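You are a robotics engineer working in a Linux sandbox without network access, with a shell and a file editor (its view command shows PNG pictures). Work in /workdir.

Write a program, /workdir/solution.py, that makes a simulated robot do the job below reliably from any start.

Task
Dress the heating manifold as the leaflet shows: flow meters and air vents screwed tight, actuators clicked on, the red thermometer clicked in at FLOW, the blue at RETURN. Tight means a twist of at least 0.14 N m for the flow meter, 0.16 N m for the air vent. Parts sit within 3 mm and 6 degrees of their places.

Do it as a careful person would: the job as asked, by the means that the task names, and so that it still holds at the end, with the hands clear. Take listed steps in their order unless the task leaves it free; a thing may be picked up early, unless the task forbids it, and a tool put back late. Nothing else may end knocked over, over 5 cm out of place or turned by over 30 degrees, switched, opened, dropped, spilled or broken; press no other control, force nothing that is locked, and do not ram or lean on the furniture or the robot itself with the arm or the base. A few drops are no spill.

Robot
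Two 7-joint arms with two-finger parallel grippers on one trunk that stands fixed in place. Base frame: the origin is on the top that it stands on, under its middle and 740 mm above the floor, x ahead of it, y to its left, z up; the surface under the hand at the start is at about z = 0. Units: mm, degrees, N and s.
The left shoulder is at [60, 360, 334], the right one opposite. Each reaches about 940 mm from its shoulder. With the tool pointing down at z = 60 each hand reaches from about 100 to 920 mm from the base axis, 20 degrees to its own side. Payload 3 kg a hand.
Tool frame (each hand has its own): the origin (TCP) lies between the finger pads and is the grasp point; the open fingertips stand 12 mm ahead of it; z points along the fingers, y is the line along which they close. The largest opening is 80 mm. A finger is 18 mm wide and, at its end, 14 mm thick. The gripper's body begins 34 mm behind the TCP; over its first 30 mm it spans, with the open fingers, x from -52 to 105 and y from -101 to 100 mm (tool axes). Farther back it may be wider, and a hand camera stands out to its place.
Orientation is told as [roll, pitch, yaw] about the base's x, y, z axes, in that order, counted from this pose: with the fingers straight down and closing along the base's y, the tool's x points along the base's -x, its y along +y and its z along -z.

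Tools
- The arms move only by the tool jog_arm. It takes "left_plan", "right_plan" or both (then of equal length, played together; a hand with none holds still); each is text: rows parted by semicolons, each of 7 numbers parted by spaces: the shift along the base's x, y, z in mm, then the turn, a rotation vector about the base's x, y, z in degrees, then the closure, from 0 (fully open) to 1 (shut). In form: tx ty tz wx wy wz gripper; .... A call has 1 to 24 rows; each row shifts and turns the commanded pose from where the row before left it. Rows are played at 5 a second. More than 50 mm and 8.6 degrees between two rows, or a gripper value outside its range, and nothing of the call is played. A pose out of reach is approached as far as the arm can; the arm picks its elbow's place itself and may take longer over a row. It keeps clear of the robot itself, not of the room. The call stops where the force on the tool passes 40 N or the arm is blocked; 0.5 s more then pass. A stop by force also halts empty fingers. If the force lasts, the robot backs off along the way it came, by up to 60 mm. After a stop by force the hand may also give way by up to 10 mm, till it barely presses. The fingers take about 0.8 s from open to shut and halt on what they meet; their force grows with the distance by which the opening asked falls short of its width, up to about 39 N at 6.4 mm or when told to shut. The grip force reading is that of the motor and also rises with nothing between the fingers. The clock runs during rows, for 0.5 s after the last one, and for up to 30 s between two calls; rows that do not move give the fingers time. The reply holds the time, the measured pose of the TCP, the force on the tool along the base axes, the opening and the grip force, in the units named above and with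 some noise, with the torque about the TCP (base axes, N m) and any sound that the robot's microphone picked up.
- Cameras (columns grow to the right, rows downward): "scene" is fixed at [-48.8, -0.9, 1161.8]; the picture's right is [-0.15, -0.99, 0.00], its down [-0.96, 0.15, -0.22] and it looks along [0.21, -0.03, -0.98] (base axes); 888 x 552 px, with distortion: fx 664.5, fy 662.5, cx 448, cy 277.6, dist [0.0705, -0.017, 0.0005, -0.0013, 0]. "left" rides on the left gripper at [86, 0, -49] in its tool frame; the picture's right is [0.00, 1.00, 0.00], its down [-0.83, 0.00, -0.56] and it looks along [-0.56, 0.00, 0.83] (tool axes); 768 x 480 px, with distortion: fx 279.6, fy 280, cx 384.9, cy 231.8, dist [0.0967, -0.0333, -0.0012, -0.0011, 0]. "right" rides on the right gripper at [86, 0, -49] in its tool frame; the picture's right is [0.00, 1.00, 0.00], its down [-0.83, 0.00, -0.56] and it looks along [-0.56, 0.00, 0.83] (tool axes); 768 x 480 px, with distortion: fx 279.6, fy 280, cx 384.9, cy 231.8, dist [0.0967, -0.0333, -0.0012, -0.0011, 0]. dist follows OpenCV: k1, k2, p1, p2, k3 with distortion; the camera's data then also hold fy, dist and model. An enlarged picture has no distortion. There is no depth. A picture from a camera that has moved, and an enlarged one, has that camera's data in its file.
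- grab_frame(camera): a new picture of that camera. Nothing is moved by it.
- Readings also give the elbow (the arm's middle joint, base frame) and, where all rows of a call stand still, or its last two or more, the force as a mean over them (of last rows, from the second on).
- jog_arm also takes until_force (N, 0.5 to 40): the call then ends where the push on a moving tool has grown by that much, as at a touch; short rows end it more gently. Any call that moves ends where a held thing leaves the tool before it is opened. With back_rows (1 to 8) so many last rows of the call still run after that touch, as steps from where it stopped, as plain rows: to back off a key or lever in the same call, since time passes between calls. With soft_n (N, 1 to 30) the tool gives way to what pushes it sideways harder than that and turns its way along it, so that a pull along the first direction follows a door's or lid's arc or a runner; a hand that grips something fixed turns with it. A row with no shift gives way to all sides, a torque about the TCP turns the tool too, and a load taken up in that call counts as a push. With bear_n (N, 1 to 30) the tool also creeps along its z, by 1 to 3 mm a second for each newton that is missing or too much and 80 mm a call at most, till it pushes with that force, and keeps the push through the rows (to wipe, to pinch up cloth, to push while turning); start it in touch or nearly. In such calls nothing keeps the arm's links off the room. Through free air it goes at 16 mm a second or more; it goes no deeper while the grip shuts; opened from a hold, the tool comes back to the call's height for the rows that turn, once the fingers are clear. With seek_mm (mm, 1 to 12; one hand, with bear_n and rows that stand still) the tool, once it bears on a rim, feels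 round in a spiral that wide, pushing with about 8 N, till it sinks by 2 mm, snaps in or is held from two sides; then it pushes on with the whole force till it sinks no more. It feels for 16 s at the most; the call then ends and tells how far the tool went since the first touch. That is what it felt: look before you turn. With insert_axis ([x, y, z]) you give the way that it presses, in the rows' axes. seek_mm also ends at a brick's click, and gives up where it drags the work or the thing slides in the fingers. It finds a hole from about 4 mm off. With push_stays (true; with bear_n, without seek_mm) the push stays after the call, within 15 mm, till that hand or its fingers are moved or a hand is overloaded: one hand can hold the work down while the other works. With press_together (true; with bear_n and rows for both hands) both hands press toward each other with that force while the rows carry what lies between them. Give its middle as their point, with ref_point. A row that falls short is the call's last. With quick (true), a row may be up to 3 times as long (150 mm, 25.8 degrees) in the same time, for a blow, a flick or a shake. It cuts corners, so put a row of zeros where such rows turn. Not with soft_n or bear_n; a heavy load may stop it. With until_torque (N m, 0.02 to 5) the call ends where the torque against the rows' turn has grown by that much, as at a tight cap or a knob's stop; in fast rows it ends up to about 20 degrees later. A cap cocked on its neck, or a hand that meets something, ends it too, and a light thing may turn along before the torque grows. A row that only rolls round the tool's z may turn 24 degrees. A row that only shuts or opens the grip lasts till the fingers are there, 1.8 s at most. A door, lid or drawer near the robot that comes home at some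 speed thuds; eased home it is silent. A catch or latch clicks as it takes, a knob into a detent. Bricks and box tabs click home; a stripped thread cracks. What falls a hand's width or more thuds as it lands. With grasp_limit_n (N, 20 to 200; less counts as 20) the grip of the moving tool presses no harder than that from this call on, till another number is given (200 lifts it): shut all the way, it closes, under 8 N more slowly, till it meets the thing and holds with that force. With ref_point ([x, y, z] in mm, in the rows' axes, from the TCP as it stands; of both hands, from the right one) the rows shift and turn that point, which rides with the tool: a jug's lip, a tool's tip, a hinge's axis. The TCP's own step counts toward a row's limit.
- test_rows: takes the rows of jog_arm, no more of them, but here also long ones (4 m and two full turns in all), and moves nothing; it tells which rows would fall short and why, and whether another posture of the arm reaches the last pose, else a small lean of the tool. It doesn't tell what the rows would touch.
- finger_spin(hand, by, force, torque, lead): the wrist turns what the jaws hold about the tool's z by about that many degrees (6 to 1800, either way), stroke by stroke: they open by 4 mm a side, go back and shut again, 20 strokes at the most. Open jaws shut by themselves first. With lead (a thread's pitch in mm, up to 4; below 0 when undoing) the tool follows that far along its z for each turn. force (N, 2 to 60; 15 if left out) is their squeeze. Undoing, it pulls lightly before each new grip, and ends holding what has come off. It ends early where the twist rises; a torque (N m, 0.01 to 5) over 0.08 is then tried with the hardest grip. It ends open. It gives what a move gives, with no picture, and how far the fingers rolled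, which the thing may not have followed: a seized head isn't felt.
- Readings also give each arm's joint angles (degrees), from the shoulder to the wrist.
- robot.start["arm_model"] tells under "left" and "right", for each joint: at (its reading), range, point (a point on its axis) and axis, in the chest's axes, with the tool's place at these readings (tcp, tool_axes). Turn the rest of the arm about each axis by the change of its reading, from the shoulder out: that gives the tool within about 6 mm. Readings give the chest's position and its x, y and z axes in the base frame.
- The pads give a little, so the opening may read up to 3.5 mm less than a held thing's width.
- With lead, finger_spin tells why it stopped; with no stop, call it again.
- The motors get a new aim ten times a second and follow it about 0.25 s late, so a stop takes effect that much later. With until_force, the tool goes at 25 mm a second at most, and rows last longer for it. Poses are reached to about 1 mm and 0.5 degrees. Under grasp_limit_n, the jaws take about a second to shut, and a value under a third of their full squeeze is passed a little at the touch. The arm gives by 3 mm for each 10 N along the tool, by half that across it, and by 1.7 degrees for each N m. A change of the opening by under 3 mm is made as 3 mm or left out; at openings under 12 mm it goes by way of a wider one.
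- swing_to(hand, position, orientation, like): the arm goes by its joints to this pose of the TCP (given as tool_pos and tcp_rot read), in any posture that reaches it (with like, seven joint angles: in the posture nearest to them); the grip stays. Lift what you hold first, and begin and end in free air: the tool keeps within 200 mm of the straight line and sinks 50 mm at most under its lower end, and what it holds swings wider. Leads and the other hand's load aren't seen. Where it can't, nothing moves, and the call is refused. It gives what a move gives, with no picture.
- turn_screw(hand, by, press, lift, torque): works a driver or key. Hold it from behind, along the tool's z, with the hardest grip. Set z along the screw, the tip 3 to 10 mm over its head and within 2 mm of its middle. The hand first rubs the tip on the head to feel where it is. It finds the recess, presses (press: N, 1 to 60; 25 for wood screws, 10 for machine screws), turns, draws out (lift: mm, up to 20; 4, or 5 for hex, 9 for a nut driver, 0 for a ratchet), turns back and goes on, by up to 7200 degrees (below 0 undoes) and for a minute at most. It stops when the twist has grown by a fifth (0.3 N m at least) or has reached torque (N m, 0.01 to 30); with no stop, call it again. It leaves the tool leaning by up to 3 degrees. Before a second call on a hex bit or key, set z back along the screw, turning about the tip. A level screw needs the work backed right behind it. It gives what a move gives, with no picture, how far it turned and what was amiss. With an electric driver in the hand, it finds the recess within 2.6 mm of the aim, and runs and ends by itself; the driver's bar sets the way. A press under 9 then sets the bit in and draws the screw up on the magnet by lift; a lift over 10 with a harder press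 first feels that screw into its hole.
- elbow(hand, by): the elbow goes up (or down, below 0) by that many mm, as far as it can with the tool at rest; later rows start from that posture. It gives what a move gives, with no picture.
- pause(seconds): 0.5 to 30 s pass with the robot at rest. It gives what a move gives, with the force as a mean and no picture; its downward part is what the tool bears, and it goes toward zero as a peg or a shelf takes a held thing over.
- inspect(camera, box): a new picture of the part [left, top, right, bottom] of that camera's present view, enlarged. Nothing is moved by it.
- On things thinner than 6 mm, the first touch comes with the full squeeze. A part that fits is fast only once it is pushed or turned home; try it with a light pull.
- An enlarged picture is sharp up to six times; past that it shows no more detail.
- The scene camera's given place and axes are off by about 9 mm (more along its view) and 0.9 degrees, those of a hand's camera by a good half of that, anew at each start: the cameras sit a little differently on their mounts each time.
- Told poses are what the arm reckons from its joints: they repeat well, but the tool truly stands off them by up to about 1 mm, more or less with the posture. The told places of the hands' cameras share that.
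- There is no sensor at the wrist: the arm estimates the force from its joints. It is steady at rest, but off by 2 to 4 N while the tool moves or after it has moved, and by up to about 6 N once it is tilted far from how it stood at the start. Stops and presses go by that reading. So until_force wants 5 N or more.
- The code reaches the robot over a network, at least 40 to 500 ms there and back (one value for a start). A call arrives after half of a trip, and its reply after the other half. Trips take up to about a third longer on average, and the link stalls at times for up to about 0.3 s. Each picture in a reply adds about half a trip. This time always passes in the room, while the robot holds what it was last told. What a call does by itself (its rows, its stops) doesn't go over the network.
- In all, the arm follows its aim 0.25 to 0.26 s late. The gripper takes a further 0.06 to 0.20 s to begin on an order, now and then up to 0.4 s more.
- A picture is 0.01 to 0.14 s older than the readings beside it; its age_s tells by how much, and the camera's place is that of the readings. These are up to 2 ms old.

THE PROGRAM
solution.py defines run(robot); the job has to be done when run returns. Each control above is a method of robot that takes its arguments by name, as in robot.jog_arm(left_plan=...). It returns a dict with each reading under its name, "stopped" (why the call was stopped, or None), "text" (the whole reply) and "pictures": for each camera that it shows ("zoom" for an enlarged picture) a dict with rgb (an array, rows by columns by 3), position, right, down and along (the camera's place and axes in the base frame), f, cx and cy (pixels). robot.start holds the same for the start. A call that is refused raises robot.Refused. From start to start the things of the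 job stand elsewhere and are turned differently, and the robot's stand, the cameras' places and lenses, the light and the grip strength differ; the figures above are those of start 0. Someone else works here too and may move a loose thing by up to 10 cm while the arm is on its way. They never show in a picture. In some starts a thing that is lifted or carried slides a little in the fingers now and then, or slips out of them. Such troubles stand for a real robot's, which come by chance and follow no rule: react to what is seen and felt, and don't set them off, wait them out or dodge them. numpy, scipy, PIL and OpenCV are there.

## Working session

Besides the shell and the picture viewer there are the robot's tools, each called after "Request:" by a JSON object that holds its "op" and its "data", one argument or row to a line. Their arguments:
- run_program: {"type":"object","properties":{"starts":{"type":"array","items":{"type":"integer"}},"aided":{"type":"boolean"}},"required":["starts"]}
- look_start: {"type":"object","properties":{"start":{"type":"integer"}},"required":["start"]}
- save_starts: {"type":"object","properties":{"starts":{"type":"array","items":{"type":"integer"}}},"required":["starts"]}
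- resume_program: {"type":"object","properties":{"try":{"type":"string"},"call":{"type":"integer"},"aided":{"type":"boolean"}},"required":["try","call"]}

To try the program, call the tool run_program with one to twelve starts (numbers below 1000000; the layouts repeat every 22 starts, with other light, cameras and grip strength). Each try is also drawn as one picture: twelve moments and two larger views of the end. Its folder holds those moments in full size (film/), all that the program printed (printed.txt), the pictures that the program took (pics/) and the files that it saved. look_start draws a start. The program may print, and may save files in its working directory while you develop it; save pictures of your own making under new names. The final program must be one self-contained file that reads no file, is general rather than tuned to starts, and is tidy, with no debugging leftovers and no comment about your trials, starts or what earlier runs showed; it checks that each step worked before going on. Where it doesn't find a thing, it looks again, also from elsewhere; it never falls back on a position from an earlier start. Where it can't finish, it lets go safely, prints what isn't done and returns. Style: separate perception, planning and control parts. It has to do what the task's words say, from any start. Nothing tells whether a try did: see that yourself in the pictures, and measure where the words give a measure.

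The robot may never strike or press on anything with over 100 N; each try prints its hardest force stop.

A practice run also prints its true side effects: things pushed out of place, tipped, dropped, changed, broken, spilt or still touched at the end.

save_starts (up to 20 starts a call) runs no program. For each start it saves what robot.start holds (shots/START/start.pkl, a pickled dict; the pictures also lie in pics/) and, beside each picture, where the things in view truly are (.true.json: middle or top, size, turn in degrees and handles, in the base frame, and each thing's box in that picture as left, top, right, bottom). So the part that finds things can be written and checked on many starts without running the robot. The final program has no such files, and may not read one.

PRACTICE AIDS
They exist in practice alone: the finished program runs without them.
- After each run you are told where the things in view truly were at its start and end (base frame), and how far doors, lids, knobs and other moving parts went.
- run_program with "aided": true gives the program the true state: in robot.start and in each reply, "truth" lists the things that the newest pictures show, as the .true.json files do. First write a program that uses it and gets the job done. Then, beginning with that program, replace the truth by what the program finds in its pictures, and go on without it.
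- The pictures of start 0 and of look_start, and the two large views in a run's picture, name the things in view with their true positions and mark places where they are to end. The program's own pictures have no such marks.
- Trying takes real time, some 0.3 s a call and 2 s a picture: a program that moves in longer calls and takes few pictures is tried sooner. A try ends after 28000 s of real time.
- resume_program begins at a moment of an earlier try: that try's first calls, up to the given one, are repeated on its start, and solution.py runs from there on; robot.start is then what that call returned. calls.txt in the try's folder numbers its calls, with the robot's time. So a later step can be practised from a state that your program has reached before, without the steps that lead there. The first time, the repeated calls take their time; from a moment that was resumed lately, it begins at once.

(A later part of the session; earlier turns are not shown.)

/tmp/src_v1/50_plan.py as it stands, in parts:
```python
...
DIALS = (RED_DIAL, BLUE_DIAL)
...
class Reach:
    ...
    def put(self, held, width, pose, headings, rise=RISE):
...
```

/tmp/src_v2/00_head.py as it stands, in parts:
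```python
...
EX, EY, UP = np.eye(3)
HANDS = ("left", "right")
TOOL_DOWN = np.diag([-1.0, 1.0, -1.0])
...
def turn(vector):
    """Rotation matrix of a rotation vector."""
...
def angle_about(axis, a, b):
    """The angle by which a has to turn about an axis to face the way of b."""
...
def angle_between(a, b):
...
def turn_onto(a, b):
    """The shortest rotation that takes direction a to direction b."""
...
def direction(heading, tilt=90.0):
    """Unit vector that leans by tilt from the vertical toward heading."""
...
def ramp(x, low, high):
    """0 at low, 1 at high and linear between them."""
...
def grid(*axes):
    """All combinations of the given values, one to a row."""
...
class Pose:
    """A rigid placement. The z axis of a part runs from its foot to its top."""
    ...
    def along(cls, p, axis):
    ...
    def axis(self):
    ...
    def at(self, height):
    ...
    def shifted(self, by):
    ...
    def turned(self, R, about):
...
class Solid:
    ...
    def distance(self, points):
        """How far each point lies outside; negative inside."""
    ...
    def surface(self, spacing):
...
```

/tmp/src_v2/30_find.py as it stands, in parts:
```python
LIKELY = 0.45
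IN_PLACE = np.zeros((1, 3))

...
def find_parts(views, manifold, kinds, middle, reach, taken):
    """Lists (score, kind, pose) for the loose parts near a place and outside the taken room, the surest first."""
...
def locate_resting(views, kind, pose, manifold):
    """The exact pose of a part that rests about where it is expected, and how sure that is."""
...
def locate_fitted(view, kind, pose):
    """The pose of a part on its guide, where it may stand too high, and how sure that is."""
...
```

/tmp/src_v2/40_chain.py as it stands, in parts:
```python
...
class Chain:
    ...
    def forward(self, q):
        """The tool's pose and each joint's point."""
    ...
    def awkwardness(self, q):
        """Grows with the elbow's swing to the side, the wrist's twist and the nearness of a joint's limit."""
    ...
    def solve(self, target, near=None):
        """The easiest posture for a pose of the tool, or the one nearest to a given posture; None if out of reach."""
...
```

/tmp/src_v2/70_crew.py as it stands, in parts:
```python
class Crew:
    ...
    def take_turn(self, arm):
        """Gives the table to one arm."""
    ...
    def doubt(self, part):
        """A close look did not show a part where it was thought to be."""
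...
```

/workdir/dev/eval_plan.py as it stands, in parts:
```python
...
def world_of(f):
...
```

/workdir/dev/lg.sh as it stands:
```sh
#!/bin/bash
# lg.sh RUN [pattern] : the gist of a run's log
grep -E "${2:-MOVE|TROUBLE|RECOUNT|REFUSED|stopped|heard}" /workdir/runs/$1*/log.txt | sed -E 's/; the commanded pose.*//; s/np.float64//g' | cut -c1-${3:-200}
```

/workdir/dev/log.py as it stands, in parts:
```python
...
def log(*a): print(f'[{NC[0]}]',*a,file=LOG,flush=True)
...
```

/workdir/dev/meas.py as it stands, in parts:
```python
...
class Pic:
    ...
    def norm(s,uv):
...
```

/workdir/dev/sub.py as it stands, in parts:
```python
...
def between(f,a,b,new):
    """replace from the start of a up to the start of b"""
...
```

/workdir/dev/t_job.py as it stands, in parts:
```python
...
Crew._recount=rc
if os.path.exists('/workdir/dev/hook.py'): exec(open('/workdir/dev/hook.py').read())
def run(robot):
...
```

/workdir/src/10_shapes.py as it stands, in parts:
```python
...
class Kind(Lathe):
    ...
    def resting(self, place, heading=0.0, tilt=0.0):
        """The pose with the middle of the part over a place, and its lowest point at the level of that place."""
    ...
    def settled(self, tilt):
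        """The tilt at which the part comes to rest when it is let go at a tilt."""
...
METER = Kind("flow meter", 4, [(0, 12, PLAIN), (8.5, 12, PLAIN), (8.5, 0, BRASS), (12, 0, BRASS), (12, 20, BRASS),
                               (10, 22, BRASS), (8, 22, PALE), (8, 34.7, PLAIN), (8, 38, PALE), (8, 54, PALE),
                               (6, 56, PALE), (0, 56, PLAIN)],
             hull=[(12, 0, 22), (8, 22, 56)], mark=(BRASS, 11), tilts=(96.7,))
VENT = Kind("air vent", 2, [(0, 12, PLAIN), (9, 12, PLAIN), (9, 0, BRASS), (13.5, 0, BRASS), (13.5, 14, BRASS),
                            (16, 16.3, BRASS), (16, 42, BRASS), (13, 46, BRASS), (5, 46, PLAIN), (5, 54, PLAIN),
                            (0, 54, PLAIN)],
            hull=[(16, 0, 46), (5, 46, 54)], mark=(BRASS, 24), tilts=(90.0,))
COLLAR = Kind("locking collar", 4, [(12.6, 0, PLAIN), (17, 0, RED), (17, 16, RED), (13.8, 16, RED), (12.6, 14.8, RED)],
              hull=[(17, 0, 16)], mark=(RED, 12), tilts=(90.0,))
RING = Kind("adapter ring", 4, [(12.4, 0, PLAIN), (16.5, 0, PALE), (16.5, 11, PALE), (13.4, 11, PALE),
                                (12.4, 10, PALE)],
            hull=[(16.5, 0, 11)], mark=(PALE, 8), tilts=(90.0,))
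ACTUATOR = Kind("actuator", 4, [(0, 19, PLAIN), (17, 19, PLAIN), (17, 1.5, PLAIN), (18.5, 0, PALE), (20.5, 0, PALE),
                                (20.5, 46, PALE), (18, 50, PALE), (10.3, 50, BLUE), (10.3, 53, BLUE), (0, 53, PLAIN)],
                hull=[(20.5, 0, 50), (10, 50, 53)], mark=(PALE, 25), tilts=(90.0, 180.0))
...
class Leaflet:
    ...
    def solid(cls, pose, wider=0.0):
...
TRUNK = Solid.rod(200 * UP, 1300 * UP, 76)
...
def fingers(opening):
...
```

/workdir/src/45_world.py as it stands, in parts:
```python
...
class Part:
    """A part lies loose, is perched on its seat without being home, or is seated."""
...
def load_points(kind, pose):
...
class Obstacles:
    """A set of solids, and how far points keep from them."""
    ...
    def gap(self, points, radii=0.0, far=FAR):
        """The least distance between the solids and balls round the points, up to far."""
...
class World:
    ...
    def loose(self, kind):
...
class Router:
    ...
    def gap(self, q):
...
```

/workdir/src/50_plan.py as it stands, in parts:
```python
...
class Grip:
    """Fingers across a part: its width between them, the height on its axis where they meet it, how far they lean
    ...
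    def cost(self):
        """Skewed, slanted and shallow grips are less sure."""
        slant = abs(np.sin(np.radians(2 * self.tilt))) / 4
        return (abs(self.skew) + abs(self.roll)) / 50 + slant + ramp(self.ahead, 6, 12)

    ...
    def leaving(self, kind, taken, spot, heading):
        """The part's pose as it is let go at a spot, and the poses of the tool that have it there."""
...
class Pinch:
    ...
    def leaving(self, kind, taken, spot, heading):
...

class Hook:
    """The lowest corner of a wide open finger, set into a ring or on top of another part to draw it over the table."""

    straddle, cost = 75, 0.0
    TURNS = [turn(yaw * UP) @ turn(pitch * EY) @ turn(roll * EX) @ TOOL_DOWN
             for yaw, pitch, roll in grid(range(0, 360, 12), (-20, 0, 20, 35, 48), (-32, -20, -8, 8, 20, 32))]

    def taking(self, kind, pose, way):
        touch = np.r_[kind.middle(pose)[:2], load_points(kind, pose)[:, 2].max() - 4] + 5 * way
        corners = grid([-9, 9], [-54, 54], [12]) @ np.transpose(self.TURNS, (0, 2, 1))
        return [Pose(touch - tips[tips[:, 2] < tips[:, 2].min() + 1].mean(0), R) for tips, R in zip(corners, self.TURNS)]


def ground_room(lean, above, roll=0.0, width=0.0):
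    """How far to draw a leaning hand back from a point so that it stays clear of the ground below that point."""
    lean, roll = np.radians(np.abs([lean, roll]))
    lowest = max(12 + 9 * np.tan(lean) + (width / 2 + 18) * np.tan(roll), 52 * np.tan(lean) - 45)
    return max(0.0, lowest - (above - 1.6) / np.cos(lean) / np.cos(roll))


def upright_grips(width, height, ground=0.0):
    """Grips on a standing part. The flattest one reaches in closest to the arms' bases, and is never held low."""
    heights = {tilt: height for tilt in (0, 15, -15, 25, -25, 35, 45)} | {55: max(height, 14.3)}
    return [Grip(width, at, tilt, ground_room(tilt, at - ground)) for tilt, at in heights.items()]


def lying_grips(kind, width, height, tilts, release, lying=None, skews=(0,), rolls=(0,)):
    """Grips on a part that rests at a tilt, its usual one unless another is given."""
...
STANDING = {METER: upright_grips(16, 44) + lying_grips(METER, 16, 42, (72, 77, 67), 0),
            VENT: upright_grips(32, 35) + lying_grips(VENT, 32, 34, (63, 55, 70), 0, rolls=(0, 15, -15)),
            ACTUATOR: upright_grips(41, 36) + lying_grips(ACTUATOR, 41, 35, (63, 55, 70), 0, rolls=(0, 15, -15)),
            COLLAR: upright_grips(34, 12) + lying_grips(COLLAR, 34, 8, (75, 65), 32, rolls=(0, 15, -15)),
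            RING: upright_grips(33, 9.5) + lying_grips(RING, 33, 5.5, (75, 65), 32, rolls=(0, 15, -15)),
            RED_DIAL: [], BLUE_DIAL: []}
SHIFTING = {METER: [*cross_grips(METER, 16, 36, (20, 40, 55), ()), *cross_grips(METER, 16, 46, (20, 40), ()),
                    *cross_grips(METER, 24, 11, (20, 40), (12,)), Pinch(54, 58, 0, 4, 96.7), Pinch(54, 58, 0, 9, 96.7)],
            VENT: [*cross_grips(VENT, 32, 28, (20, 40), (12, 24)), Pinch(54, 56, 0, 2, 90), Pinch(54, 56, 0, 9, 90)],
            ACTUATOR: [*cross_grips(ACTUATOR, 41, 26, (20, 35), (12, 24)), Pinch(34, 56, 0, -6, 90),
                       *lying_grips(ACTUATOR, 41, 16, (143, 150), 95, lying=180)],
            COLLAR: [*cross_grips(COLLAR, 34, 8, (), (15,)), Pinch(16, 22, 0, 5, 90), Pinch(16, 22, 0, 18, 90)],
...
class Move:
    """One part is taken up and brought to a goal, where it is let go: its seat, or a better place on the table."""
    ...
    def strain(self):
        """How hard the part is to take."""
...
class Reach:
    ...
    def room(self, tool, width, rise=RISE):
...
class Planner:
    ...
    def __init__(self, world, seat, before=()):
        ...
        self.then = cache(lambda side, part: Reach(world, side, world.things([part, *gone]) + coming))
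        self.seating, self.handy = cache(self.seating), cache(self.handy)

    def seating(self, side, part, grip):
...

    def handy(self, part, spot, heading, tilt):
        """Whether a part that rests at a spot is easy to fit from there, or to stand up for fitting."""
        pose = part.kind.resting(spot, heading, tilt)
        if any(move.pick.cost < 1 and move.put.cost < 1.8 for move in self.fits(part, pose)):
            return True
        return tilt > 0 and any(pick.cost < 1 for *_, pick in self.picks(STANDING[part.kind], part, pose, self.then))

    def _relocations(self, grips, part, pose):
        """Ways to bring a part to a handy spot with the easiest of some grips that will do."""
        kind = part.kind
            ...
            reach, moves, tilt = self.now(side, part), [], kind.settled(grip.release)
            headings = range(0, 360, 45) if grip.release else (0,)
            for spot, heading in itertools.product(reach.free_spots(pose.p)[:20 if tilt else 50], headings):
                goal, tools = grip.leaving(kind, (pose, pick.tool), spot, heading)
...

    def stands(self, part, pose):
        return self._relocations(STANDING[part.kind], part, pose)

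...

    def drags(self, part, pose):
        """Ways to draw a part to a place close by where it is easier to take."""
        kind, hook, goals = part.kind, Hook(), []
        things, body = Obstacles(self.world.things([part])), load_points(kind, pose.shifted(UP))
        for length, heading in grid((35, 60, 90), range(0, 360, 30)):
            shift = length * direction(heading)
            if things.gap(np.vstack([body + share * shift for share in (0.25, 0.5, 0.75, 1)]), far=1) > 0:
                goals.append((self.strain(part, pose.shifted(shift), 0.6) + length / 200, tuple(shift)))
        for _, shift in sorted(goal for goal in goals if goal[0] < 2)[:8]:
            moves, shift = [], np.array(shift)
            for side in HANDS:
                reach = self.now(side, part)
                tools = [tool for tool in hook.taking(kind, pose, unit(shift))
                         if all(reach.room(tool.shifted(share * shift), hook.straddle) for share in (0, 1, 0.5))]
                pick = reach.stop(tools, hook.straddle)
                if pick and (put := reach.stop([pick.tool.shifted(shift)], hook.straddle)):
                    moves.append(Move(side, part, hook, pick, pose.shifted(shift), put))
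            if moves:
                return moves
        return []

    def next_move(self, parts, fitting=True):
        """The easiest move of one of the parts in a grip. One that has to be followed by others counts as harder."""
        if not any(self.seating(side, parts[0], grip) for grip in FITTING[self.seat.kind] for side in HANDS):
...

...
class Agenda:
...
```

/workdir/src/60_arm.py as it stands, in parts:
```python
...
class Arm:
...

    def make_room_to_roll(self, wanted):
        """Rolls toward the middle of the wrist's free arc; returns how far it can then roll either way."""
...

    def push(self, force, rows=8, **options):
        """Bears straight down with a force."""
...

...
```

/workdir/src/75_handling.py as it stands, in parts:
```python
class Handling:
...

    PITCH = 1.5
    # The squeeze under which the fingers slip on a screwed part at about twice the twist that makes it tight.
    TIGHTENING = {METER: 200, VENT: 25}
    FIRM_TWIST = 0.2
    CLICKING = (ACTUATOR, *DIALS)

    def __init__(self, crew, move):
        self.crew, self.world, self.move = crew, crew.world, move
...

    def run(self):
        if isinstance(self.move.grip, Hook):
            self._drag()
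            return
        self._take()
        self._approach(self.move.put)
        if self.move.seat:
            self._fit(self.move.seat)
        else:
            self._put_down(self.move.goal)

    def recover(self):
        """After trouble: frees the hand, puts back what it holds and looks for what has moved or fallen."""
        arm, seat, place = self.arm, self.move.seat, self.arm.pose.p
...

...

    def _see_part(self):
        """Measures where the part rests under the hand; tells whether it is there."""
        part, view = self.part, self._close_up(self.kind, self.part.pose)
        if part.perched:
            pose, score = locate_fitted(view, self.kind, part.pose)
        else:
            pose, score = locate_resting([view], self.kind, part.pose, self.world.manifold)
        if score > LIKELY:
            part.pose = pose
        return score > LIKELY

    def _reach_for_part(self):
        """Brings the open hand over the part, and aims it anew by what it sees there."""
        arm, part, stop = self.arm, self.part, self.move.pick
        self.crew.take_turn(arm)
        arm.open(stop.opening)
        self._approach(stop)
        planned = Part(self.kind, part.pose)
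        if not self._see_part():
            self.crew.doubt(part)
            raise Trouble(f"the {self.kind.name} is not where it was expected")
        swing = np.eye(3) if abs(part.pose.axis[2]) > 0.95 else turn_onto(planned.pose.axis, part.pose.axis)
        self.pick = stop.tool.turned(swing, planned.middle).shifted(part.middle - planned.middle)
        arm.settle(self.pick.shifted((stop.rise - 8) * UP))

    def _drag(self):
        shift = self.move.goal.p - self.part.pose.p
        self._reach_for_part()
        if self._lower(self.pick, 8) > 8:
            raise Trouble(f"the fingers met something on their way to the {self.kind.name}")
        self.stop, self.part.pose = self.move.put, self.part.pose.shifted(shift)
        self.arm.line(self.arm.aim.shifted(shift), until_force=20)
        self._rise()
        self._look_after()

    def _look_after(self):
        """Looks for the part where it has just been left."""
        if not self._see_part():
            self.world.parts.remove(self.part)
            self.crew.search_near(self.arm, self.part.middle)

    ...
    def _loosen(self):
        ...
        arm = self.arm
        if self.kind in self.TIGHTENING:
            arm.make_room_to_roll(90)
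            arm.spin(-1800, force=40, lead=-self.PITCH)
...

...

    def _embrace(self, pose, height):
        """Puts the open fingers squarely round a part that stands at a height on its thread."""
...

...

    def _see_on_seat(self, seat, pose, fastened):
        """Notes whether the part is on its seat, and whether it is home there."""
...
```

```bash
cd /workdir && cat > /tmp/e2.py <<'EOF'
import sys; sys.path.insert(0,'dev'); from sub import *
between('50_plan.py',"class Hook:","def ground_room",'''class Hook:
    """The tip of the lower one of two wide open fingers, set into a standing ring or collar to draw it over the table."""

    straddle, cost = 78, 0.0

    @cached_property
    def sets(self):
        """Poses of the tool, from the middle of the part's top, in which the tip goes well into the bore."""
        tips, tools = np.vstack([solid.surface(1) for solid in fingers(80)[::4]]), []
        for pitch, roll in grid((-30, -20, 0, 20, 35, 48), (-32, -20, -8, 8, 20, 32)):
            R = turn(pitch * EY) @ turn(roll * EX) @ TOOL_DOWN
            points = np.float32(tips @ R.T)
            for rim in points[:, 2].min() + np.arange(8, 4, -0.5):
                middle, radius = cv2.minEnclosingCircle(points[points[:, 2] < rim, :2])
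                if radius < 11.2:
                    tools.append(Pose(-np.r_[middle, rim], R))
                    break
        return tools

    def taking(self, kind, pose):
        if kind not in (RING, COLLAR) or pose.axis[2] < 0.95:
            return []
        return [Pose(pose.at(kind.height), turn(yaw * UP)) * tool for yaw in range(0, 360, 8) for tool in self.sets]


''')
between('50_plan.py',"    def drags(self, part, pose):","    def next_move(self, parts, fitting=True):",'''    def drags(self, part, pose):
        """Ways to draw a part to a place close by where it is easier to take."""
        kind, hook, goals = part.kind, Hook(), []
        sets = {side: [tool for tool in hook.taking(kind, pose) if self.now(side, part).room(tool, hook.straddle)]
                for side in HANDS}
        things, body = Obstacles(self.world.things([part])), load_points(kind, pose.shifted(UP))
        for length, heading in grid((35, 60, 90), range(0, 360, 30)) if any(sets.values()) else ():
            shift = length * direction(heading)
            if things.gap(np.vstack([body + share * shift for share in (0.25, 0.5, 0.75, 1)]), far=1) > 0:
                goals.append((self.strain(part, pose.shifted(shift), 0.6) + length / 200, tuple(shift)))
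        moves = []
        for _, shift in sorted(goal for goal in goals if goal[0] < 2)[:8]:
            for side in HANDS:
                reach, shift = self.now(side, part), np.array(shift)
                pick = reach.stop([tool for tool in sets[side] if all(
                    reach.room(tool.shifted(share * shift), hook.straddle) for share in (1, 0.5))], hook.straddle)
                if pick and (put := reach.stop([pick.tool.shifted(shift)], hook.straddle)):
                    moves.append(Move(side, part, hook, pick, pose.shifted(shift), put))
            if any(move.pick.cost < 3 for move in moves):
                break
        return moves

''')
sub('50_plan.py','''        """Skewed, slanted and shallow grips are less sure."""
        slant = abs(np.sin(np.radians(2 * self.tilt))) / 4
        return (abs(self.skew) + abs(self.roll)) / 50 + slant + ramp(self.ahead, 6, 12)''','''        """Skewed, slanted and shallow grips are less sure, and one that leaves a part upside down gains little."""
        slant = abs(np.sin(np.radians(2 * self.tilt))) / 4
        return (abs(self.skew) + abs(self.roll)) / 50 + slant + ramp(self.ahead, 6, 12) + 1.5 * (self.release == 180)''')
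sub('50_plan.py','''                       *lying_grips(ACTUATOR, 41, 16, (143, 150), 95, lying=180)],''','''                       *lying_grips(ACTUATOR, 41, 16, (143, 150), 95, lying=180),
                       *lying_grips(ACTUATOR, 41, 16, (180, 160, 200), 180, lying=180)],''')
between('50_plan.py',"    def handy(self, part","    def _relocations",'''    def handy(self, part, spot, heading, tilt):
        """Whether a part that rests at a spot is easy to fit from there, or to turn further toward its foot."""
        pose = part.kind.resting(spot, heading, tilt)
        if any(move.pick.cost < 1 and move.put.cost < 1.8 for move in self.fits(part, pose)):
            return True
        onward = [grip for grip in (SHIFTING if tilt == 180 else STANDING)[part.kind] if grip.release < tilt]
        return any(pick.cost < 1 for *_, pick in self.picks(onward, part, pose, self.then))

''')
sub('50_plan.py',"headings = range(0, 360, 45) if grip.release else (0,)","headings = range(0, 360, 45) if grip.release % 180 else (0,)")
sub('50_plan.py',"[:20 if tilt else 50]","[:20 if tilt % 180 else 50]")
EOF
python3 /tmp/e2.py; export OMP_NUM_THREADS=1 OPENBLAS_NUM_THREADS=1; python3 - <<'EOF'
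exec(open('/workdir/dev/off.py').read())
h=Hook(); tips=np.vstack([s.surface(1) for s in fingers(80)[::4]])
for t in h.sets: print(Rotation.from_matrix(t.R@TOOL_DOWN.T).as_euler('xyz',degrees=True).round(), t.p.round(1), 'depth',round(-t(tips)[:,2].min(),1))
EOF
time python3 dev/eval_plan.py
```

```text
[-32. -30.   0.] [-14.3 -36.7  30.6] depth 8.0
[-20. -30.  -0.] [-10.5 -42.7  22.6] depth 8.0
[ -8. -30.   0.] [ -5.7 -46.5  13.4] depth 8.0
[  8. -30.  -0.] [-5.7 46.5 13.4] depth 8.0
[ 20. -30.   0.] [-10.5  42.7  22.6] depth 8.0
[ 32. -30.  -0.] [-14.3  36.7  30.6] depth 8.0
[-32. -20.  -0.] [-11.2 -37.3  33.5] depth 6.5
[-20. -20.  -0.] [ -7.5 -41.6  25.9] depth 5.5
[ -8. -20.   0.] [ -4.6 -45.9  15.9] depth 5.5
[  8. -20.  -0.] [-4.6 45.9 15.9] depth 5.5
[ 20. -20.   0.] [-7.5 41.6 25.9] depth 5.5
[ 32. -20.   0.] [-11.2  37.3  33.5] depth 6.5
[-32.   0.   0.] [ -0.  -37.4  33.3] depth 6.0
[32.  0.  0.] [-0.  37.4 33.3] depth 6.0
[-32.  20.   0.] [ 11.2 -37.3  33.5] depth 6.5
[-20.  20.   0.] [  7.5 -41.6  25.9] depth 5.5
[-8. 20. -0.] [  4.6 -45.9  15.9] depth 5.5
[ 8. 20.  0.] [ 4.6 45.9 15.9] depth 5.5
[20. 20. -0.] [ 7.5 41.6 25.9] depth 5.5
[32. 20. -0.] [11.2 37.3 33.5] depth 6.5
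[-32.  35.  -0.] [ 15.6 -37.1  29.4] depth 8.0
[-20.  35.  -0.] [ 11.2 -43.   21.8] depth 8.0
[-8. 35.  0.] [  6.  -46.5  13.2] depth 8.0
[ 8. 35. -0.] [ 6.  46.5 13.2] depth 8.0
[20. 35.  0.] [11.2 43.  21.8] depth 8.0
[32. 35.  0.] [15.6 37.1 29.4] depth 8.0
[-32.  48.   0.] [ 19.3 -38.1  25. ] depth 8.0
[-20.  48.   0.] [ 13.8 -43.3  18.8] depth 8.0
[-8. 48.  0.] [  6.7 -46.7  11.8] depth 8.0
[ 8. 48.  0.] [ 6.7 46.7 11.8] depth 8.0
[20. 48. -0.] [13.8 43.3 18.8] depth 8.0
[32. 48.  0.] [19.3 38.1 25. ] depth 8.0
0:  Lr^15(1.6,0.1) Rm^72 Rm Lm^72 Lm Rm~-90s-20 Rm^72 Rm Rm~-70s-20 Rm^72 Rm Lv Rv~110 Rv^70 Lv Lc Rc Rc Lc^45 Lc LT LT Lr Lr^15 Lr Rr^55 Rr Rr^55 Lr La Ra^70 Ra Ra^70 Ra La^70 La  [36 moves 38s max 6s]
1:  Rc^15(1.6,0.1) Rr^DRAG[-45.  78.](4.6,4.5) Ra^-15(3.3,0.1) Lm Rm^72 Rm Lm^72 Lm Rm~P9 Rm~90 Rm^72 Lm Lv Lv Lc Rc Rc Lc^15(1.8,0.1) Lc LT LT Rr Lr(2.4,0.7) Rr^55 Lr Rr^45 Lr La Ra^35 La Ra^70 La Ra~P-6 Ra^70 La  [35 moves 77s max 9s]
2:  Lv~P9 Rm^72 Rm Lm^72 Lm Lm^72(1.7,0.4) Lm Rm~-90 Rm^72 Lm Lv Lv^70 Lv Rc Lc Lc^55 Lc Lc^25 Lc LT LT Rr^25 Rr Rr^55 Rr Rr^55 Lr Rr^25 Lr Ra^63 Ra Ra^70r-15 Ra La^70r15 La Ra^63r-15(3.2,0.3) La  [37 moves 52s max 8s]
3:  Rm~P9 Lm Rm Rm Rm^72 Rm Lv^70 Lv Lv~110 Lv^70 Lv Lc Rc Rc Rc^15 Rc RT RT Rr Rr Rr^55 Rr Lr^-25 Lr Ra Ra^70 Ra La^70 La Ra^70 Ra  [31 moves 21s max 2s]
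4:  Rr^55 Lr^DRAG[ 18. -30.](3.1,3.0) Rm Lm Rm^72 Rm Lm^67 Lm Lv Lv Lc Rc Rc Lc(2.2,0.4) RT RT Rr Lr Lr Rr^55 Lr Ra^70 Ra Ra^70 Ra Ra~90 Ra^70 La Ra~145 Ra^70 La  [31 moves 42s max 8s]
5:  Lv~110 RT~P27 Lr^DRAG[ 0. 60.](2.3,2.5) La~-110s35 Rm Lm^72 Rm Lm^72 Lm Rm~P9 Rm^72 Rm Lv Lv^70 Lv Rc Lc^55 Lc Rc^45 Rc Lc^55 Lc RT60 LT Rr Lr Rr^55 Rr Lr^-15 Lr Ra La^70 La Ra^70r-15(1.6,0.7) Ra La~90 Ra^70 La  [38 moves 37s max 13s]
6:  Lr^-15(1.9,0.2) Lv~-70s-20(2.9,0.3) Rm Rm^72 Lm Lm~-90 Rm^72 Lm Rm~90s-20 Lm^72 Lm Lv Lv^70 Lv Rc Rc Rc Rc^45 Rc RT LT Rr Lr Rr^ Lr Rr^55 Lr Ra Ra^70 Ra Ra^70 La Ra~P-6 Ra^70 La  [35 moves 49s max 8s]
7:  Ra^70r15(3.0,0.5) Lm Rm^72 Rm Rm~90 Lm^72 Lm Lm~-90 Lm^72 Lm Lv~P9 Lv^70 Lv Rv~P9 Rv^70 Lv Rc Rc Lc Rc^45 Rc LT RT Rr Rr Rr^55 Lr Rr^55 Lr La Ra Ra(0.3,2.7) Ra^70 La  [34 moves 51s max 9s]
8:  Lr^-25 Rm^72 Rm Rm^72 Rm Lm~-90 Lm~-90 Lm~-90 Lm~-90 Lm~-90 Lm~-90 Lm~-90 Lm~-90 Lm~-90 Lm~-90 Lm~-90 Lm~-90 Lm~-90 Lm~-90 Lm~-90 Lm~-90 Lm~-90 Lm~-90 Lm~-90 Lm~-90 Lm~-90 Lm~-90 Lm~-90 Lm~-90 Lm~-90 Lm~-90 Lm~-90 Lm~-90 Lm~-90 Lm~-90 Lm~-90 Lm~-90 Lm~-90 Lm~-90 Lm~-90 Lm~-90 Lm~-90 Lm~-90 Lm~-90 Lm~-90  [45 moves 35s max 2s]
9:  Rr^-15(5.3,0.2) Rr^DRAG[ 0. 90.](2.4,2.5) Lm Rm~-90 Lm^72 Lm Rm~90 Lm^72 Lm Lm~90s-20 Lm^72 Lm Lv Rv~-70s-20 Rv^63 Lv Rc Rc Rc Rc^35 Rc LT LT Rr Lr Lr Rr^45 Lr Ra^15 Ra Ra^70 Ra Ra^70r-15 La Ra^70r-15 La  [36 moves 73s max 17s]
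10:  Rm~90s-20(1.9,0.2) Lm Rm^72 Rm Lm^67 Lm Lm~P9 Lm^72 Lm Rv Lv~P9 Lv^63 Lv Lc Rc Lc Rc^25 Rc RT RT Rr Rr Lr Lr(1.6,0.7) Ra La Ra^70 La La~-90 La^70 La  [31 moves 22s max 2s]
11:  Rc^DRAG[30. 52.](2.7,2.3) Rm Rm^72 Rm Lm~-90 Lm^72 Lm Rm^72 Rm Rv~90r12 Rv^70 Rv Rv~P9 Rv^70 Rv Lc Rc Lc^55 Lc Lc^55 Lc LT RT Rr Lr Rr^55 Rr Rr^55 Rr Ra Ra^70 Ra Ra^70 Ra Ra^70r15(1.9,0.3) Ra  [36 moves 37s max 12s]
12:  Rr^15(2.6,0.3) Lm Rm Lm^72 Lm Rm~-90 Rm^72 Rm Rv^70r15(1.5,0.4) Rv Lv~P9 Rv^70 Lv Rc Rc Lc Lc(1.7,0.4) RT LT Rr Lr Lr Rr^55(1.8,0.3) Lr La Ra^70 Ra Ra^70 La Ra^70r-15(1.6,0.3) La  [31 moves 50s max 12s]
13:  Rm^ RT~P27 Rr^DRAG[-45.  78.](4.2,3.5) Rm Lm~-90 Lm^72 Lm Rm~90 Lm^72 Lm Rm~-90 Rm^72 Rm Lv Lv~90r12 Lv^70 Lv Lc Rc Rc Rc LT RT25 Rr^15 Rr Lr^15 Lr Rr^25 Lr Rr^55 Lr La Ra^70 Ra Ra^70r-15 La Ra~-90 Ra^70 La  [39 moves 75s max 12s]
14:  Rm Rm~130 Rm^72 Rm Rm~145s-20 Rm^72 Rm Rm~145 Rm^72 Rm Lv Lv Lc Lc Lc Rc^35 Rc RT LT Lr^15 Rr Rr^55 Rr Lr^-25 Lr Lr^15 Lr Ra Ra^70 Ra Ra^63 La Ra^70 La  [34 moves 59s max 12s]
15:  Lv~P9(1.6,0.3) Rm Lm^72 Lm Rm~90r-12 Rm^72 Rm Rm~-110s-20 Rm^72 Rm Rv Lv^70 Lv Rc Lc Lc^55 Lc Lc^55 Lc LT LT15 Rr Rr Rr^55 Rr Rr^55 Rr La Ra^70r15(1.9,0.3) Ra Ra~-90 Ra^70 Ra La~90 La^70 La  [36 moves 28s max 3s]
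16:  Lr^-25 Rm Lm~-90 Lm^72 Lm Lm~-90 Lm^72 Lm Rm~P9 Rm^72 Rm Rv Lv Lc Lc Lc Lc^55 Lc LT RT Lr Rr Rr^55 Rr Rr^55(1.9,0.6) Rr La Ra^70 Ra Ra~-90 Ra^70 Ra La^70r-15(2.1,0.3) La  [34 moves 20s max 2s]
17:  La~110s-20 Rm^72 Rm Lm^72 Lm Rm~-90s-20 Rm^72 Lm Rm~P9 Rm^72 Lm Lv Rv~-90s40 Rv^70 Lv Rc Rc Lc^45 Lc Rc^55 Rc LT LT Rr Rr^55 Rr Lr^-15 Lr Rr^-15(1.5,0.1) Lr Ra Ra La^70 La Ra^70r-15(1.7,0.3) La  [36 moves 53s max 8s]
18:  Lr^-25 Rm Rm~-90 Rm^72 Rm Rm~110s20 Rm^72 Rm Lm~P9 Lm^72 Lm Rv~P2 Rv^70 Rv Lv~P9 Lv^63 Lv Lc Rc Lc Lc^55 Lc LT LT15 Rr Lr Lr Lr^-15 Lr Ra Ra^70(2.2,0.6) Ra La~90 La^70 La Ra~143 Ra^70 Ra  [38 moves 26s max 3s]
19:  Rm Rm Rm^72 Lm Rm~90 Lm^72 Lm Rv~110s-20 Lv^70 Lv Rv~-70 Rv^70 Lv Lc Lc Rc Rc LT RT Rr Rr Lr Rr^55 Rr La La Ra^70 Ra Ra~70s-35 Ra^70 Ra  [31 moves 22s max 3s]
20:  Lv~P9 Rr^15(2.3,0.3) Rm Rm~90 Lm~-90 Lm^72 Lm Rm~-90 Rm^72 Rm Rm~P9 Rm^72 Rm Lv Lv^70 Lv Rc Lc Rc(1.5,0.5) Rc^45 Rc LT LT~P27 LT Rr Lr Rr^55 Lr Rr^55 Lr Ra^70 Ra Ra^70 Ra Ra^70r-15 La La~P-6 Ra^70 La  [39 moves 48s max 9s]
21:  Rr^55(2.0,0.2) Lm^72 Lm Rm~-90s-20 Lm^72 Lm Rm~110 Lm^72 Lm Rm~P9 Rm^72 Rm Lv Lv Lc Rc Lc^45 Lc Lc^15 Lc RT LT Rr Lr Rr^ Lr Rr^55 Lr Ra La^15 La Ra^63 La Ra^63 La  [35 moves 55s max 8s]
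real	8m12.507s
user	16m0.268s
sys	0m0.199s
```

```bash
cd /workdir && cat > /tmp/e3.py <<'EOF'
import sys; sys.path.insert(0,'dev'); from sub import *
between('40_chain.py',"    def awkwardness(self, q):","    def solve(self",'''    def awkwardness(self, q):
        """Grows with the elbow's swing to the side and its nearness to the trunk, with the wrist's twist
        and with the nearness of a joint's limit."""
        first, second, third = map(turns, self.axes[:3], np.atleast_2d(q - self.zero).T)
        elbow = self.shoulder + first @ second @ third @ (self.points[3] - self.shoulder)
        crowded = ramp(TRUNK.distance(elbow), 110, 50).reshape(q.shape[:-1])
        tight = ramp(np.minimum(q - self.low, self.high - q), self.EASE, 0)
        swing = np.abs(q[..., 2]) * ramp(np.abs(q[..., 1]), -1, 10)
        return swing / 60 + 2 * crowded + np.abs(q[..., 4]) / 200 + np.sum(tight ** 2, -1)

''')
EOF
python3 /tmp/e3.py; export OMP_NUM_THREADS=1 OPENBLAS_NUM_THREADS=1; python3 - <<'EOF'
exec(open('/workdir/dev/eval_plan.py').read().split("if __name__")[0])
w=world_of('/workdir/dev/worlds/8.pkl'); c=w.chains['left']; print(w.manifold.pose.p)
for p in ([375,-215,110],[375,-265,110],[290,-265,110],[180,-286,40],[180,-340,40],[250,-200,40],[450,-300,60],[500,-300,60]):
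    best=[]
    for yaw in range(0,360,30):
        q=c.solve(Pose(p,turn(yaw*UP)@TOOL_DOWN))
        if q is not None:
            pts=c.forward(q)[1]; best.append((round(float(c.awkwardness(q)),2),q.round().tolist(),(TRUNK.distance(np.linspace(pts[3],pts[4],7)[:3])-[80,80,75]).round().tolist()))
    print(p,min(best) if best else None)
EOF
time python3 dev/eval_plan.py 8 1 13 4
```

```text
[285.67  34.96   0.  ]
[375, -215, 110] (0.0, [61.0, 35.0, -0.0, 103.0, 0.0, 42.0, -179.0], [73.0, 70.0, 84.0])
[375, -265, 110] (0.0, [63.0, 42.0, -0.0, 90.0, 0.0, 48.0, -177.0], [61.0, 62.0, 83.0])
[290, -265, 110] (0.0, [70.0, 36.0, -0.0, 100.0, 0.0, 43.0, -170.0], [35.0, 25.0, 35.0])
[180, -286, 40] (0.35, [65.0, 45.0, 15.0, 100.0, -18.0, 38.0, 90.0], [30.0, 13.0, 14.0])
[180, -340, 40] (0.47, [63.0, 54.0, 21.0, 85.0, -24.0, 46.0, -177.0], [30.0, 17.0, 26.0])
[250, -200, 40] (0.0, [71.0, 35.0, -0.0, 117.0, 0.0, 28.0, -169.0], [31.0, 19.0, 22.0])
[450, -300, 60] (0.0, [59.0, 61.0, -0.0, 64.0, 0.0, 55.0, -151.0], [81.0, 98.0, 131.0])
[500, -300, 60] (0.0, [56.0, 70.0, 0.0, 47.0, -0.0, 63.0, -184.0], [101.0, 122.0, 160.0])
1:  Rc^15(1.6,0.1) Rr^DRAG[-45.  78.](4.6,4.5) Lm Rm^72 Rm Lm^72 Lm Rm~P9 Rm^72 Lm Lv Lv Lc Rc Rc Lc^15(1.8,0.1) Lc LT LT Rr Lr(2.4,0.7) Rr^55 Lr Rr^45 Lr Ra^35 Ra Ra^70 La Ra^70 La Ra~P-6 Ra^70 La  [34 moves 108s max 16s]
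4:  Lr^25 Lr^DRAG[  0. -60.](2.9,3.2) Rm Lm Lm^72 Lm Rm~90 Rm^72 Rm Lv Lv Lc Rc Rc Lc(1.9,0.4) RT RT Rr Lr Lr Rr^55 Lr Ra^70 Ra Ra^70 Ra Ra~90 Ra^70 La Ra~145 Ra^70 La  [32 moves 63s max 12s]
8:  Rm^72 Rm Rm^72 Rm Lm~-90 Lm^72 Lm Rm~110 Rm^72 Rm Lv Lv~-90 Lv^70 Lv Lc Rc Rc Rc LT LT15 Rr Lr Rr^25 Rr Lr^15 Lr La Ra^70 Ra La^70r15 La La~90 La^70 La  [34 moves 28s max 3s]
13:  Rm^ RT~P27 Lr^DRAG[-30.  52.](2.3,3.0) Rm Lm~-90 Lm^72 Lm Rm~90 Lm^72 Lm Rm~-90 Rm^72 Rm Lv Lv~90r12 Lv^70 Lv Lc Rc Rc Rc LT RT25 Lr Rr^55 Rr Rr^25 Lr Rr^15 Lr La Ra^70 Ra Ra^70r-15 La Ra~-90 Ra^70 La  [38 moves 69s max 10s]
real	2m41.567s
user	3m55.243s
sys	0m0.196s
```

```bash
cd /workdir && cat > /tmp/e4.py <<'EOF'
import sys; sys.path.insert(0,'dev'); from sub import *
sub('50_plan.py',"        self.seating, self.handy = cache(self.seating), cache(self.handy)\n","""        self.has_spot = cache(lambda side, part, grip: any(self._puts(side, part, grip, (part.pose, None))))
        self.seating, self.handy = cache(self.seating), cache(self.handy)
""")
between('50_plan.py',"        return any(pick.cost < 1 for *_, pick in self.picks(onward","    def stands(self",'''        return any(pick.cost < 1 and self.has_spot(side, part, grip)
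                   for _, side, grip, pick in self.picks(onward, part, pose, self.then))

    def _puts(self, side, part, grip, taken):
        """The poses at handy spots in which an arm can let a part go, each with its stop.
        Taken holds the poses of the part and of the tool as it is picked up."""
        reach, tilt = self.now(side, part), part.kind.settled(grip.release)
        headings = range(0, 360, 45) if grip.release % 180 else (0,)
        for spot, heading in itertools.product(reach.free_spots(taken[0].p)[:20 if tilt % 180 else 50], headings):
            goal, tools = grip.leaving(part.kind, taken, spot, heading)
            put = reach.stop(tools, grip.straddle)
            if put and put.cost < 1.6 and self.handy(part, spot, heading if tilt else 0, tilt):
                yield goal, put

    def _relocations(self, grips, part, pose):
        """Ways to bring a part to a handy spot with the easiest of some grips that will do."""
        moves = []
        for _, side, grip, pick in self.picks(grips, part, pose, self.now):
            for goal, put in itertools.islice(self._puts(side, part, grip, (pose, pick.tool)), 5):
                moves.append(Move(side, part, grip, pick, goal, put))
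                if put.cost < 0.7:
                    break
            if moves:
                break
        return moves

''')
# control
between('60_arm.py',"    def make_room_to_roll(self, wanted):","    def push(self",'''    def make_room_to_roll(self, wanted, angles=(0.0,)):
        """Rolls by one of some angles, or as nearly as leaves the wrist room; returns how far it can then roll either way."""
        room = []
        for way, to_limit in ((-1, self.chain.high[6] - self.joints[6]), (1, self.joints[6] - self.chain.low[6])):
            text = self.link("test_rows", **self._plan([np.r_[0, 0, 0, self.aim.axis * way * 8]] * 24))["text"]
            short = re.search(r"fall short: row (\\d+)", text)
            room.append(min(to_limit, 8 * (int(short[1]) - 1.5) if short else 192))
        half = min(wanted, sum(room) / 2)
        allowed = np.clip(angles, half - room[0], room[1] - half)
        self.roll(allowed[np.argmin(np.abs(allowed - angles) + np.abs(allowed) / 20)])
        return half

''')
between('75_handling.py',"    PITCH = 1.5","    def __init__(self, crew, move):",'''    PITCH = 1.5
    # Screwed parts: the grip on their widest brass, its squeeze, and the twist in N m from which they are tight.
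    TIGHTENING = {METER: (Grip(24, 25), 38, 0.14), VENT: (Grip(32, 37), 31, 0.16)}
    CLICKING = (ACTUATOR, *DIALS)

''')
between('75_handling.py',"    def run(self):","    def recover(self):",'''    def run(self):
        move, part = self.move, self.part
        if isinstance(move.grip, Hook):
            self._drag()
        elif part.perched and move.seat and self.kind in self.TIGHTENING and part.pose.p[2] < move.seat.pose.p[2] + 2:
            self._reach_for_part()
            self._finish(move.seat, self._as_seen(move.seat.pose), 0.0)
        else:
            self._take()
            self._approach(move.put)
            self._fit(move.seat) if move.seat else self._put_down(move.goal)

''')
between('75_handling.py',"    def _see_part(self):","    def _look_after(self):",'''    def _see_part(self):
        """Measures where the part rests under the hand; tells whether it is there."""
        part, world, view = self.part, self.world, self._close_up(self.kind, self.part.pose)
        if part.perched:
            pose, score = locate_fitted(view, self.kind, part.pose)
        else:
            pose, score = locate_resting([view], self.kind, part.pose, world.manifold)
            if score < SURE:
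                for rival, _, lie in find_parts([view], world.manifold, [self.kind], part.middle, (24, 24),
                                                world.things([part]))[:1]:
                    if rival > score + 0.1:
                        pose, score = locate_resting([view], self.kind, lie, world.manifold)
        if score > LIKELY:
            part.pose = pose
        return score > LIKELY

    def _reach_for_part(self):
        """Brings the open hand over the part, and aims it anew by what it sees there."""
        arm, part, stop = self.arm, self.part, self.move.pick
        self.crew.take_turn(arm)
        arm.open(stop.opening)
        self._approach(stop)
        planned = Part(self.kind, part.pose)
        if not self._see_part():
            self.crew.doubt(part)
            raise Trouble(f"the {self.kind.name} is not where it was expected")
        if angle_between(planned.pose.axis, part.pose.axis) > 20 or np.linalg.norm(part.middle - planned.middle) > 10:
            raise Trouble(f"the {self.kind.name} lies otherwise than expected")
        swing = np.eye(3) if abs(part.pose.axis[2]) > 0.95 else turn_onto(planned.pose.axis, part.pose.axis)
        self.pick = stop.tool.turned(swing, planned.middle).shifted(part.middle - planned.middle)
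        arm.settle(self.pick.shifted((stop.rise - 8) * UP))

    def _drag(self):
        """Sinks a fingertip into the part as far as it goes, eases off and draws the part along."""
        arm, part = self.arm, self.part
        shift = self.move.goal.p - part.pose.p
        self._reach_for_part()
        if self._lower(self.pick.shifted(-2 * UP), 8) > 5:
            raise Trouble(f"the finger does not get into the {self.kind.name}")
        arm.line(arm.pose.shifted(1.5 * UP))
        start, part.pose, self.stop = part.middle, part.pose.shifted(shift), self.move.put
        arm.line(arm.aim.shifted(shift), until_force=20)
        self._rise()
        self._look_after()
        if any(np.linalg.norm(left.middle - start) < np.linalg.norm(shift) / 2 for left in self.world.loose(self.kind)):
            raise Trouble(f"the {self.kind.name} did not follow the finger")

''')
between('75_handling.py',"    def _embrace(self, pose, height):","    def _see_on_seat(",'''    def _embrace(self, grip, foot):
        """Puts the open fingers squarely round a part that stands on its thread."""
        arm = self.arm
        arm.open(grip.width + 10)
        tool = Pose(foot + grip.height * UP, turn_onto(arm.aim.axis, -UP) @ arm.aim.R)
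        arm.settle(tool.shifted(max(0.0, arm.aim.p[2] - tool.p[2]) * UP))
        self._lower(tool, 10)

    def _run_down(self, pose, height):
        """Spins the part down its thread from a height, until the twist rises."""
        arm = self.arm
        self._embrace(self.move.grip, pose.at(height))
        arm.make_room_to_roll(90)
        if height > 1:
            arm.spin(360 * (height - 0.7) / self.PITCH, force=15, lead=self.PITCH)
        arm.spin(480, force=15, lead=self.PITCH, torque=0.25)

    def _tighten(self, pose):
        """Goes on by short strokes, with the fingers across the bar, until the twist that they leave standing
        is that of a tight part; tells whether it came to that. The twist is read against that of the open hand."""
        arm, (grip, squeeze, tight), twists = self.arm, self.TIGHTENING[self.kind], []
        across = angle_about(-UP, arm.aim.R[:, 1], pose.R[:, 0]) % 180
        half = arm.make_room_to_roll(25, across + np.array([-360, -180, 0, 180]))
        self._embrace(grip, pose.p)
        while len(twists) < 16:
            arm.roll(-2 * half if twists else -half)
            arm.grip(squeeze)
            arm.roll(2 * half)
            held = arm.twist
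            arm.open(grip.width + 10)
            twists.append(held - arm.twist)
            if len(twists) >= 4 and np.mean(twists[-4:]) >= tight:
                return True
        return False

''')
between('75_handling.py',"        if self.kind in self.TIGHTENING:\n            self._screw(",None,'''        self._finish(seat, pose, self._height_over(pose))

    def _finish(self, seat, pose, height):
        """Screws the part down from a height if it has a thread, lets go of it and looks whether it is home."""
        if self.kind in self.TIGHTENING:
            self._run_down(pose, height)
            if not self._tighten(pose):
                print(f"The fingers slip on the {seat.name} before it is felt to be tight.")
        self._let_go(seat.pose)
        self._see_on_seat(seat, pose, fastened=True)
        if not self.part.seated:
            raise Trouble(f"the {seat.name} is not seen home on its place")


''')
sub('30_find.py',"LIKELY = 0.45\n","LIKELY, SURE = 0.45, 0.75\n")
EOF
python3 /tmp/e4.py; grep -h "locate_resting" runs/035*/log.txt runs/02[678]*/log.txt | sed -E 's/.*locate_resting (.*) d=.*s=/\1 /' | python3 -c "
import sys,collections,numpy as np
D=collections.defaultdict(list)
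for l in sys.stdin: n,s=l.rsplit(' ',1); D[n].append(float(s))
for n,v in D.items(): print(n,len(v),np.percentile(v,[0,5,10,25,50,75]).round(2))"; sed -n '/def _let_go/,/def _put_down/p;/def _see_on_seat/,$p' src/75_handling.py
```

```text
adapter ring 39 [0.   0.07 0.65 0.7  0.8  0.87]
flow meter 73 [0.76 0.77 0.79 0.83 0.85 0.88]
air vent 25 [0.81 0.82 0.83 0.85 0.87 0.9 ]
locking collar 26 [0.83 0.88 0.9  0.94 0.95 0.96]
red thermometer 19 [0.   0.08 0.44 0.53 0.54 0.86]
blue thermometer 4 [0.7  0.74 0.77 0.89 0.95 0.95]
actuator 66 [0.   0.   0.   0.   0.65 0.79]
    def _let_go(self, pose):
        self.part.pose = pose
        self.world.parts.append(self.part)
        self.arm.open(self.stop.opening)
        self._rise()

    def _put_down(self, goal):
    def _see_on_seat(self, seat, pose, fastened):
        """Notes whether the part is on its seat, and whether it is home there."""
        part = self.part
        seen, score = locate_fitted(self._close_up(self.kind, pose), self.kind, pose)
        self.world.parts = [known for known in self.world.parts if known is not part]
        if score > LIKELY:
            part.seated = seen.p[2] - pose.p[2] < 2 and (fastened or self.kind in (COLLAR, RING))
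            part.pose, part.perched = seat.pose if part.seated else seen, not part.seated
            self.world.parts.append(part)

    def _fit(self, seat):
        arm = self.arm
        for _ in range(3):
            self._see_load()
            pose = self._see_seat(seat)
            arm.link.heard = ""
            if self._insert(seat, pose) and (self.kind not in self.CLICKING or self._click()):
                break
            self._rise()
        else:
            raise Trouble(f"the {seat.name} does not go on")
        self._finish(seat, pose, self._height_over(pose))

    def _finish(self, seat, pose, height):
        """Screws the part down from a height if it has a thread, lets go of it and looks whether it is home."""
        if self.kind in self.TIGHTENING:
            self._run_down(pose, height)
            if not self._tighten(pose):
                print(f"The fingers slip on the {seat.name} before it is felt to be tight.")
        self._let_go(seat.pose)
        self._see_on_seat(seat, pose, fastened=True)
        if not self.part.seated:
            raise Trouble(f"the {seat.name} is not seen home on its place")
```

```bash
cd /workdir && python3 - <<'EOF'
import sys; sys.path.insert(0,'dev'); from sub import *
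sub('75_handling.py',"across + np.array([-360, -180, 0, 180])","np.array([across - 180, across])")
sub('75_handling.py','''            self._fit(move.seat) if move.seat else self._put_down(move.goal)
''','''            if move.seat:
                self._fit(move.seat)
            else:
                self._put_down(move.goal)
''')
s=open('dev/log.py').read()
s=s.replace("if os.path.exists('/workdir/dev/hook.py')","""_ti2=Handling._tighten
def ti2(self,pose):
    n=NC[0]; tw=[]; real=Arm.twist
    Arm.twist=property(lambda a:(tw.append(real.fget(a)),tw[-1])[1])
    try: r=_ti2(self,pose)
    finally: Arm.twist=real
    log('TIGHT',self.kind.name,r,np.round(np.array(tw[::2])-tw[1::2],2).tolist(),'held %.2f'%np.mean(tw[::2])); return r
Handling._tighten=ti2
if os.path.exists('/workdir/dev/hook.py')""")
open('dev/log.py','w').write(s)
EOF
sed -i 's/MOVE|TROUBLE|RECOUNT/MOVE|TROUBLE|TIGHT|RECOUNT/' dev/lg.sh; ls dev/hook.py; dev/mk.sh dev/log.py dev/t_job.py
```

```text
ls: cannot access 'dev/hook.py': No such file or directory
```

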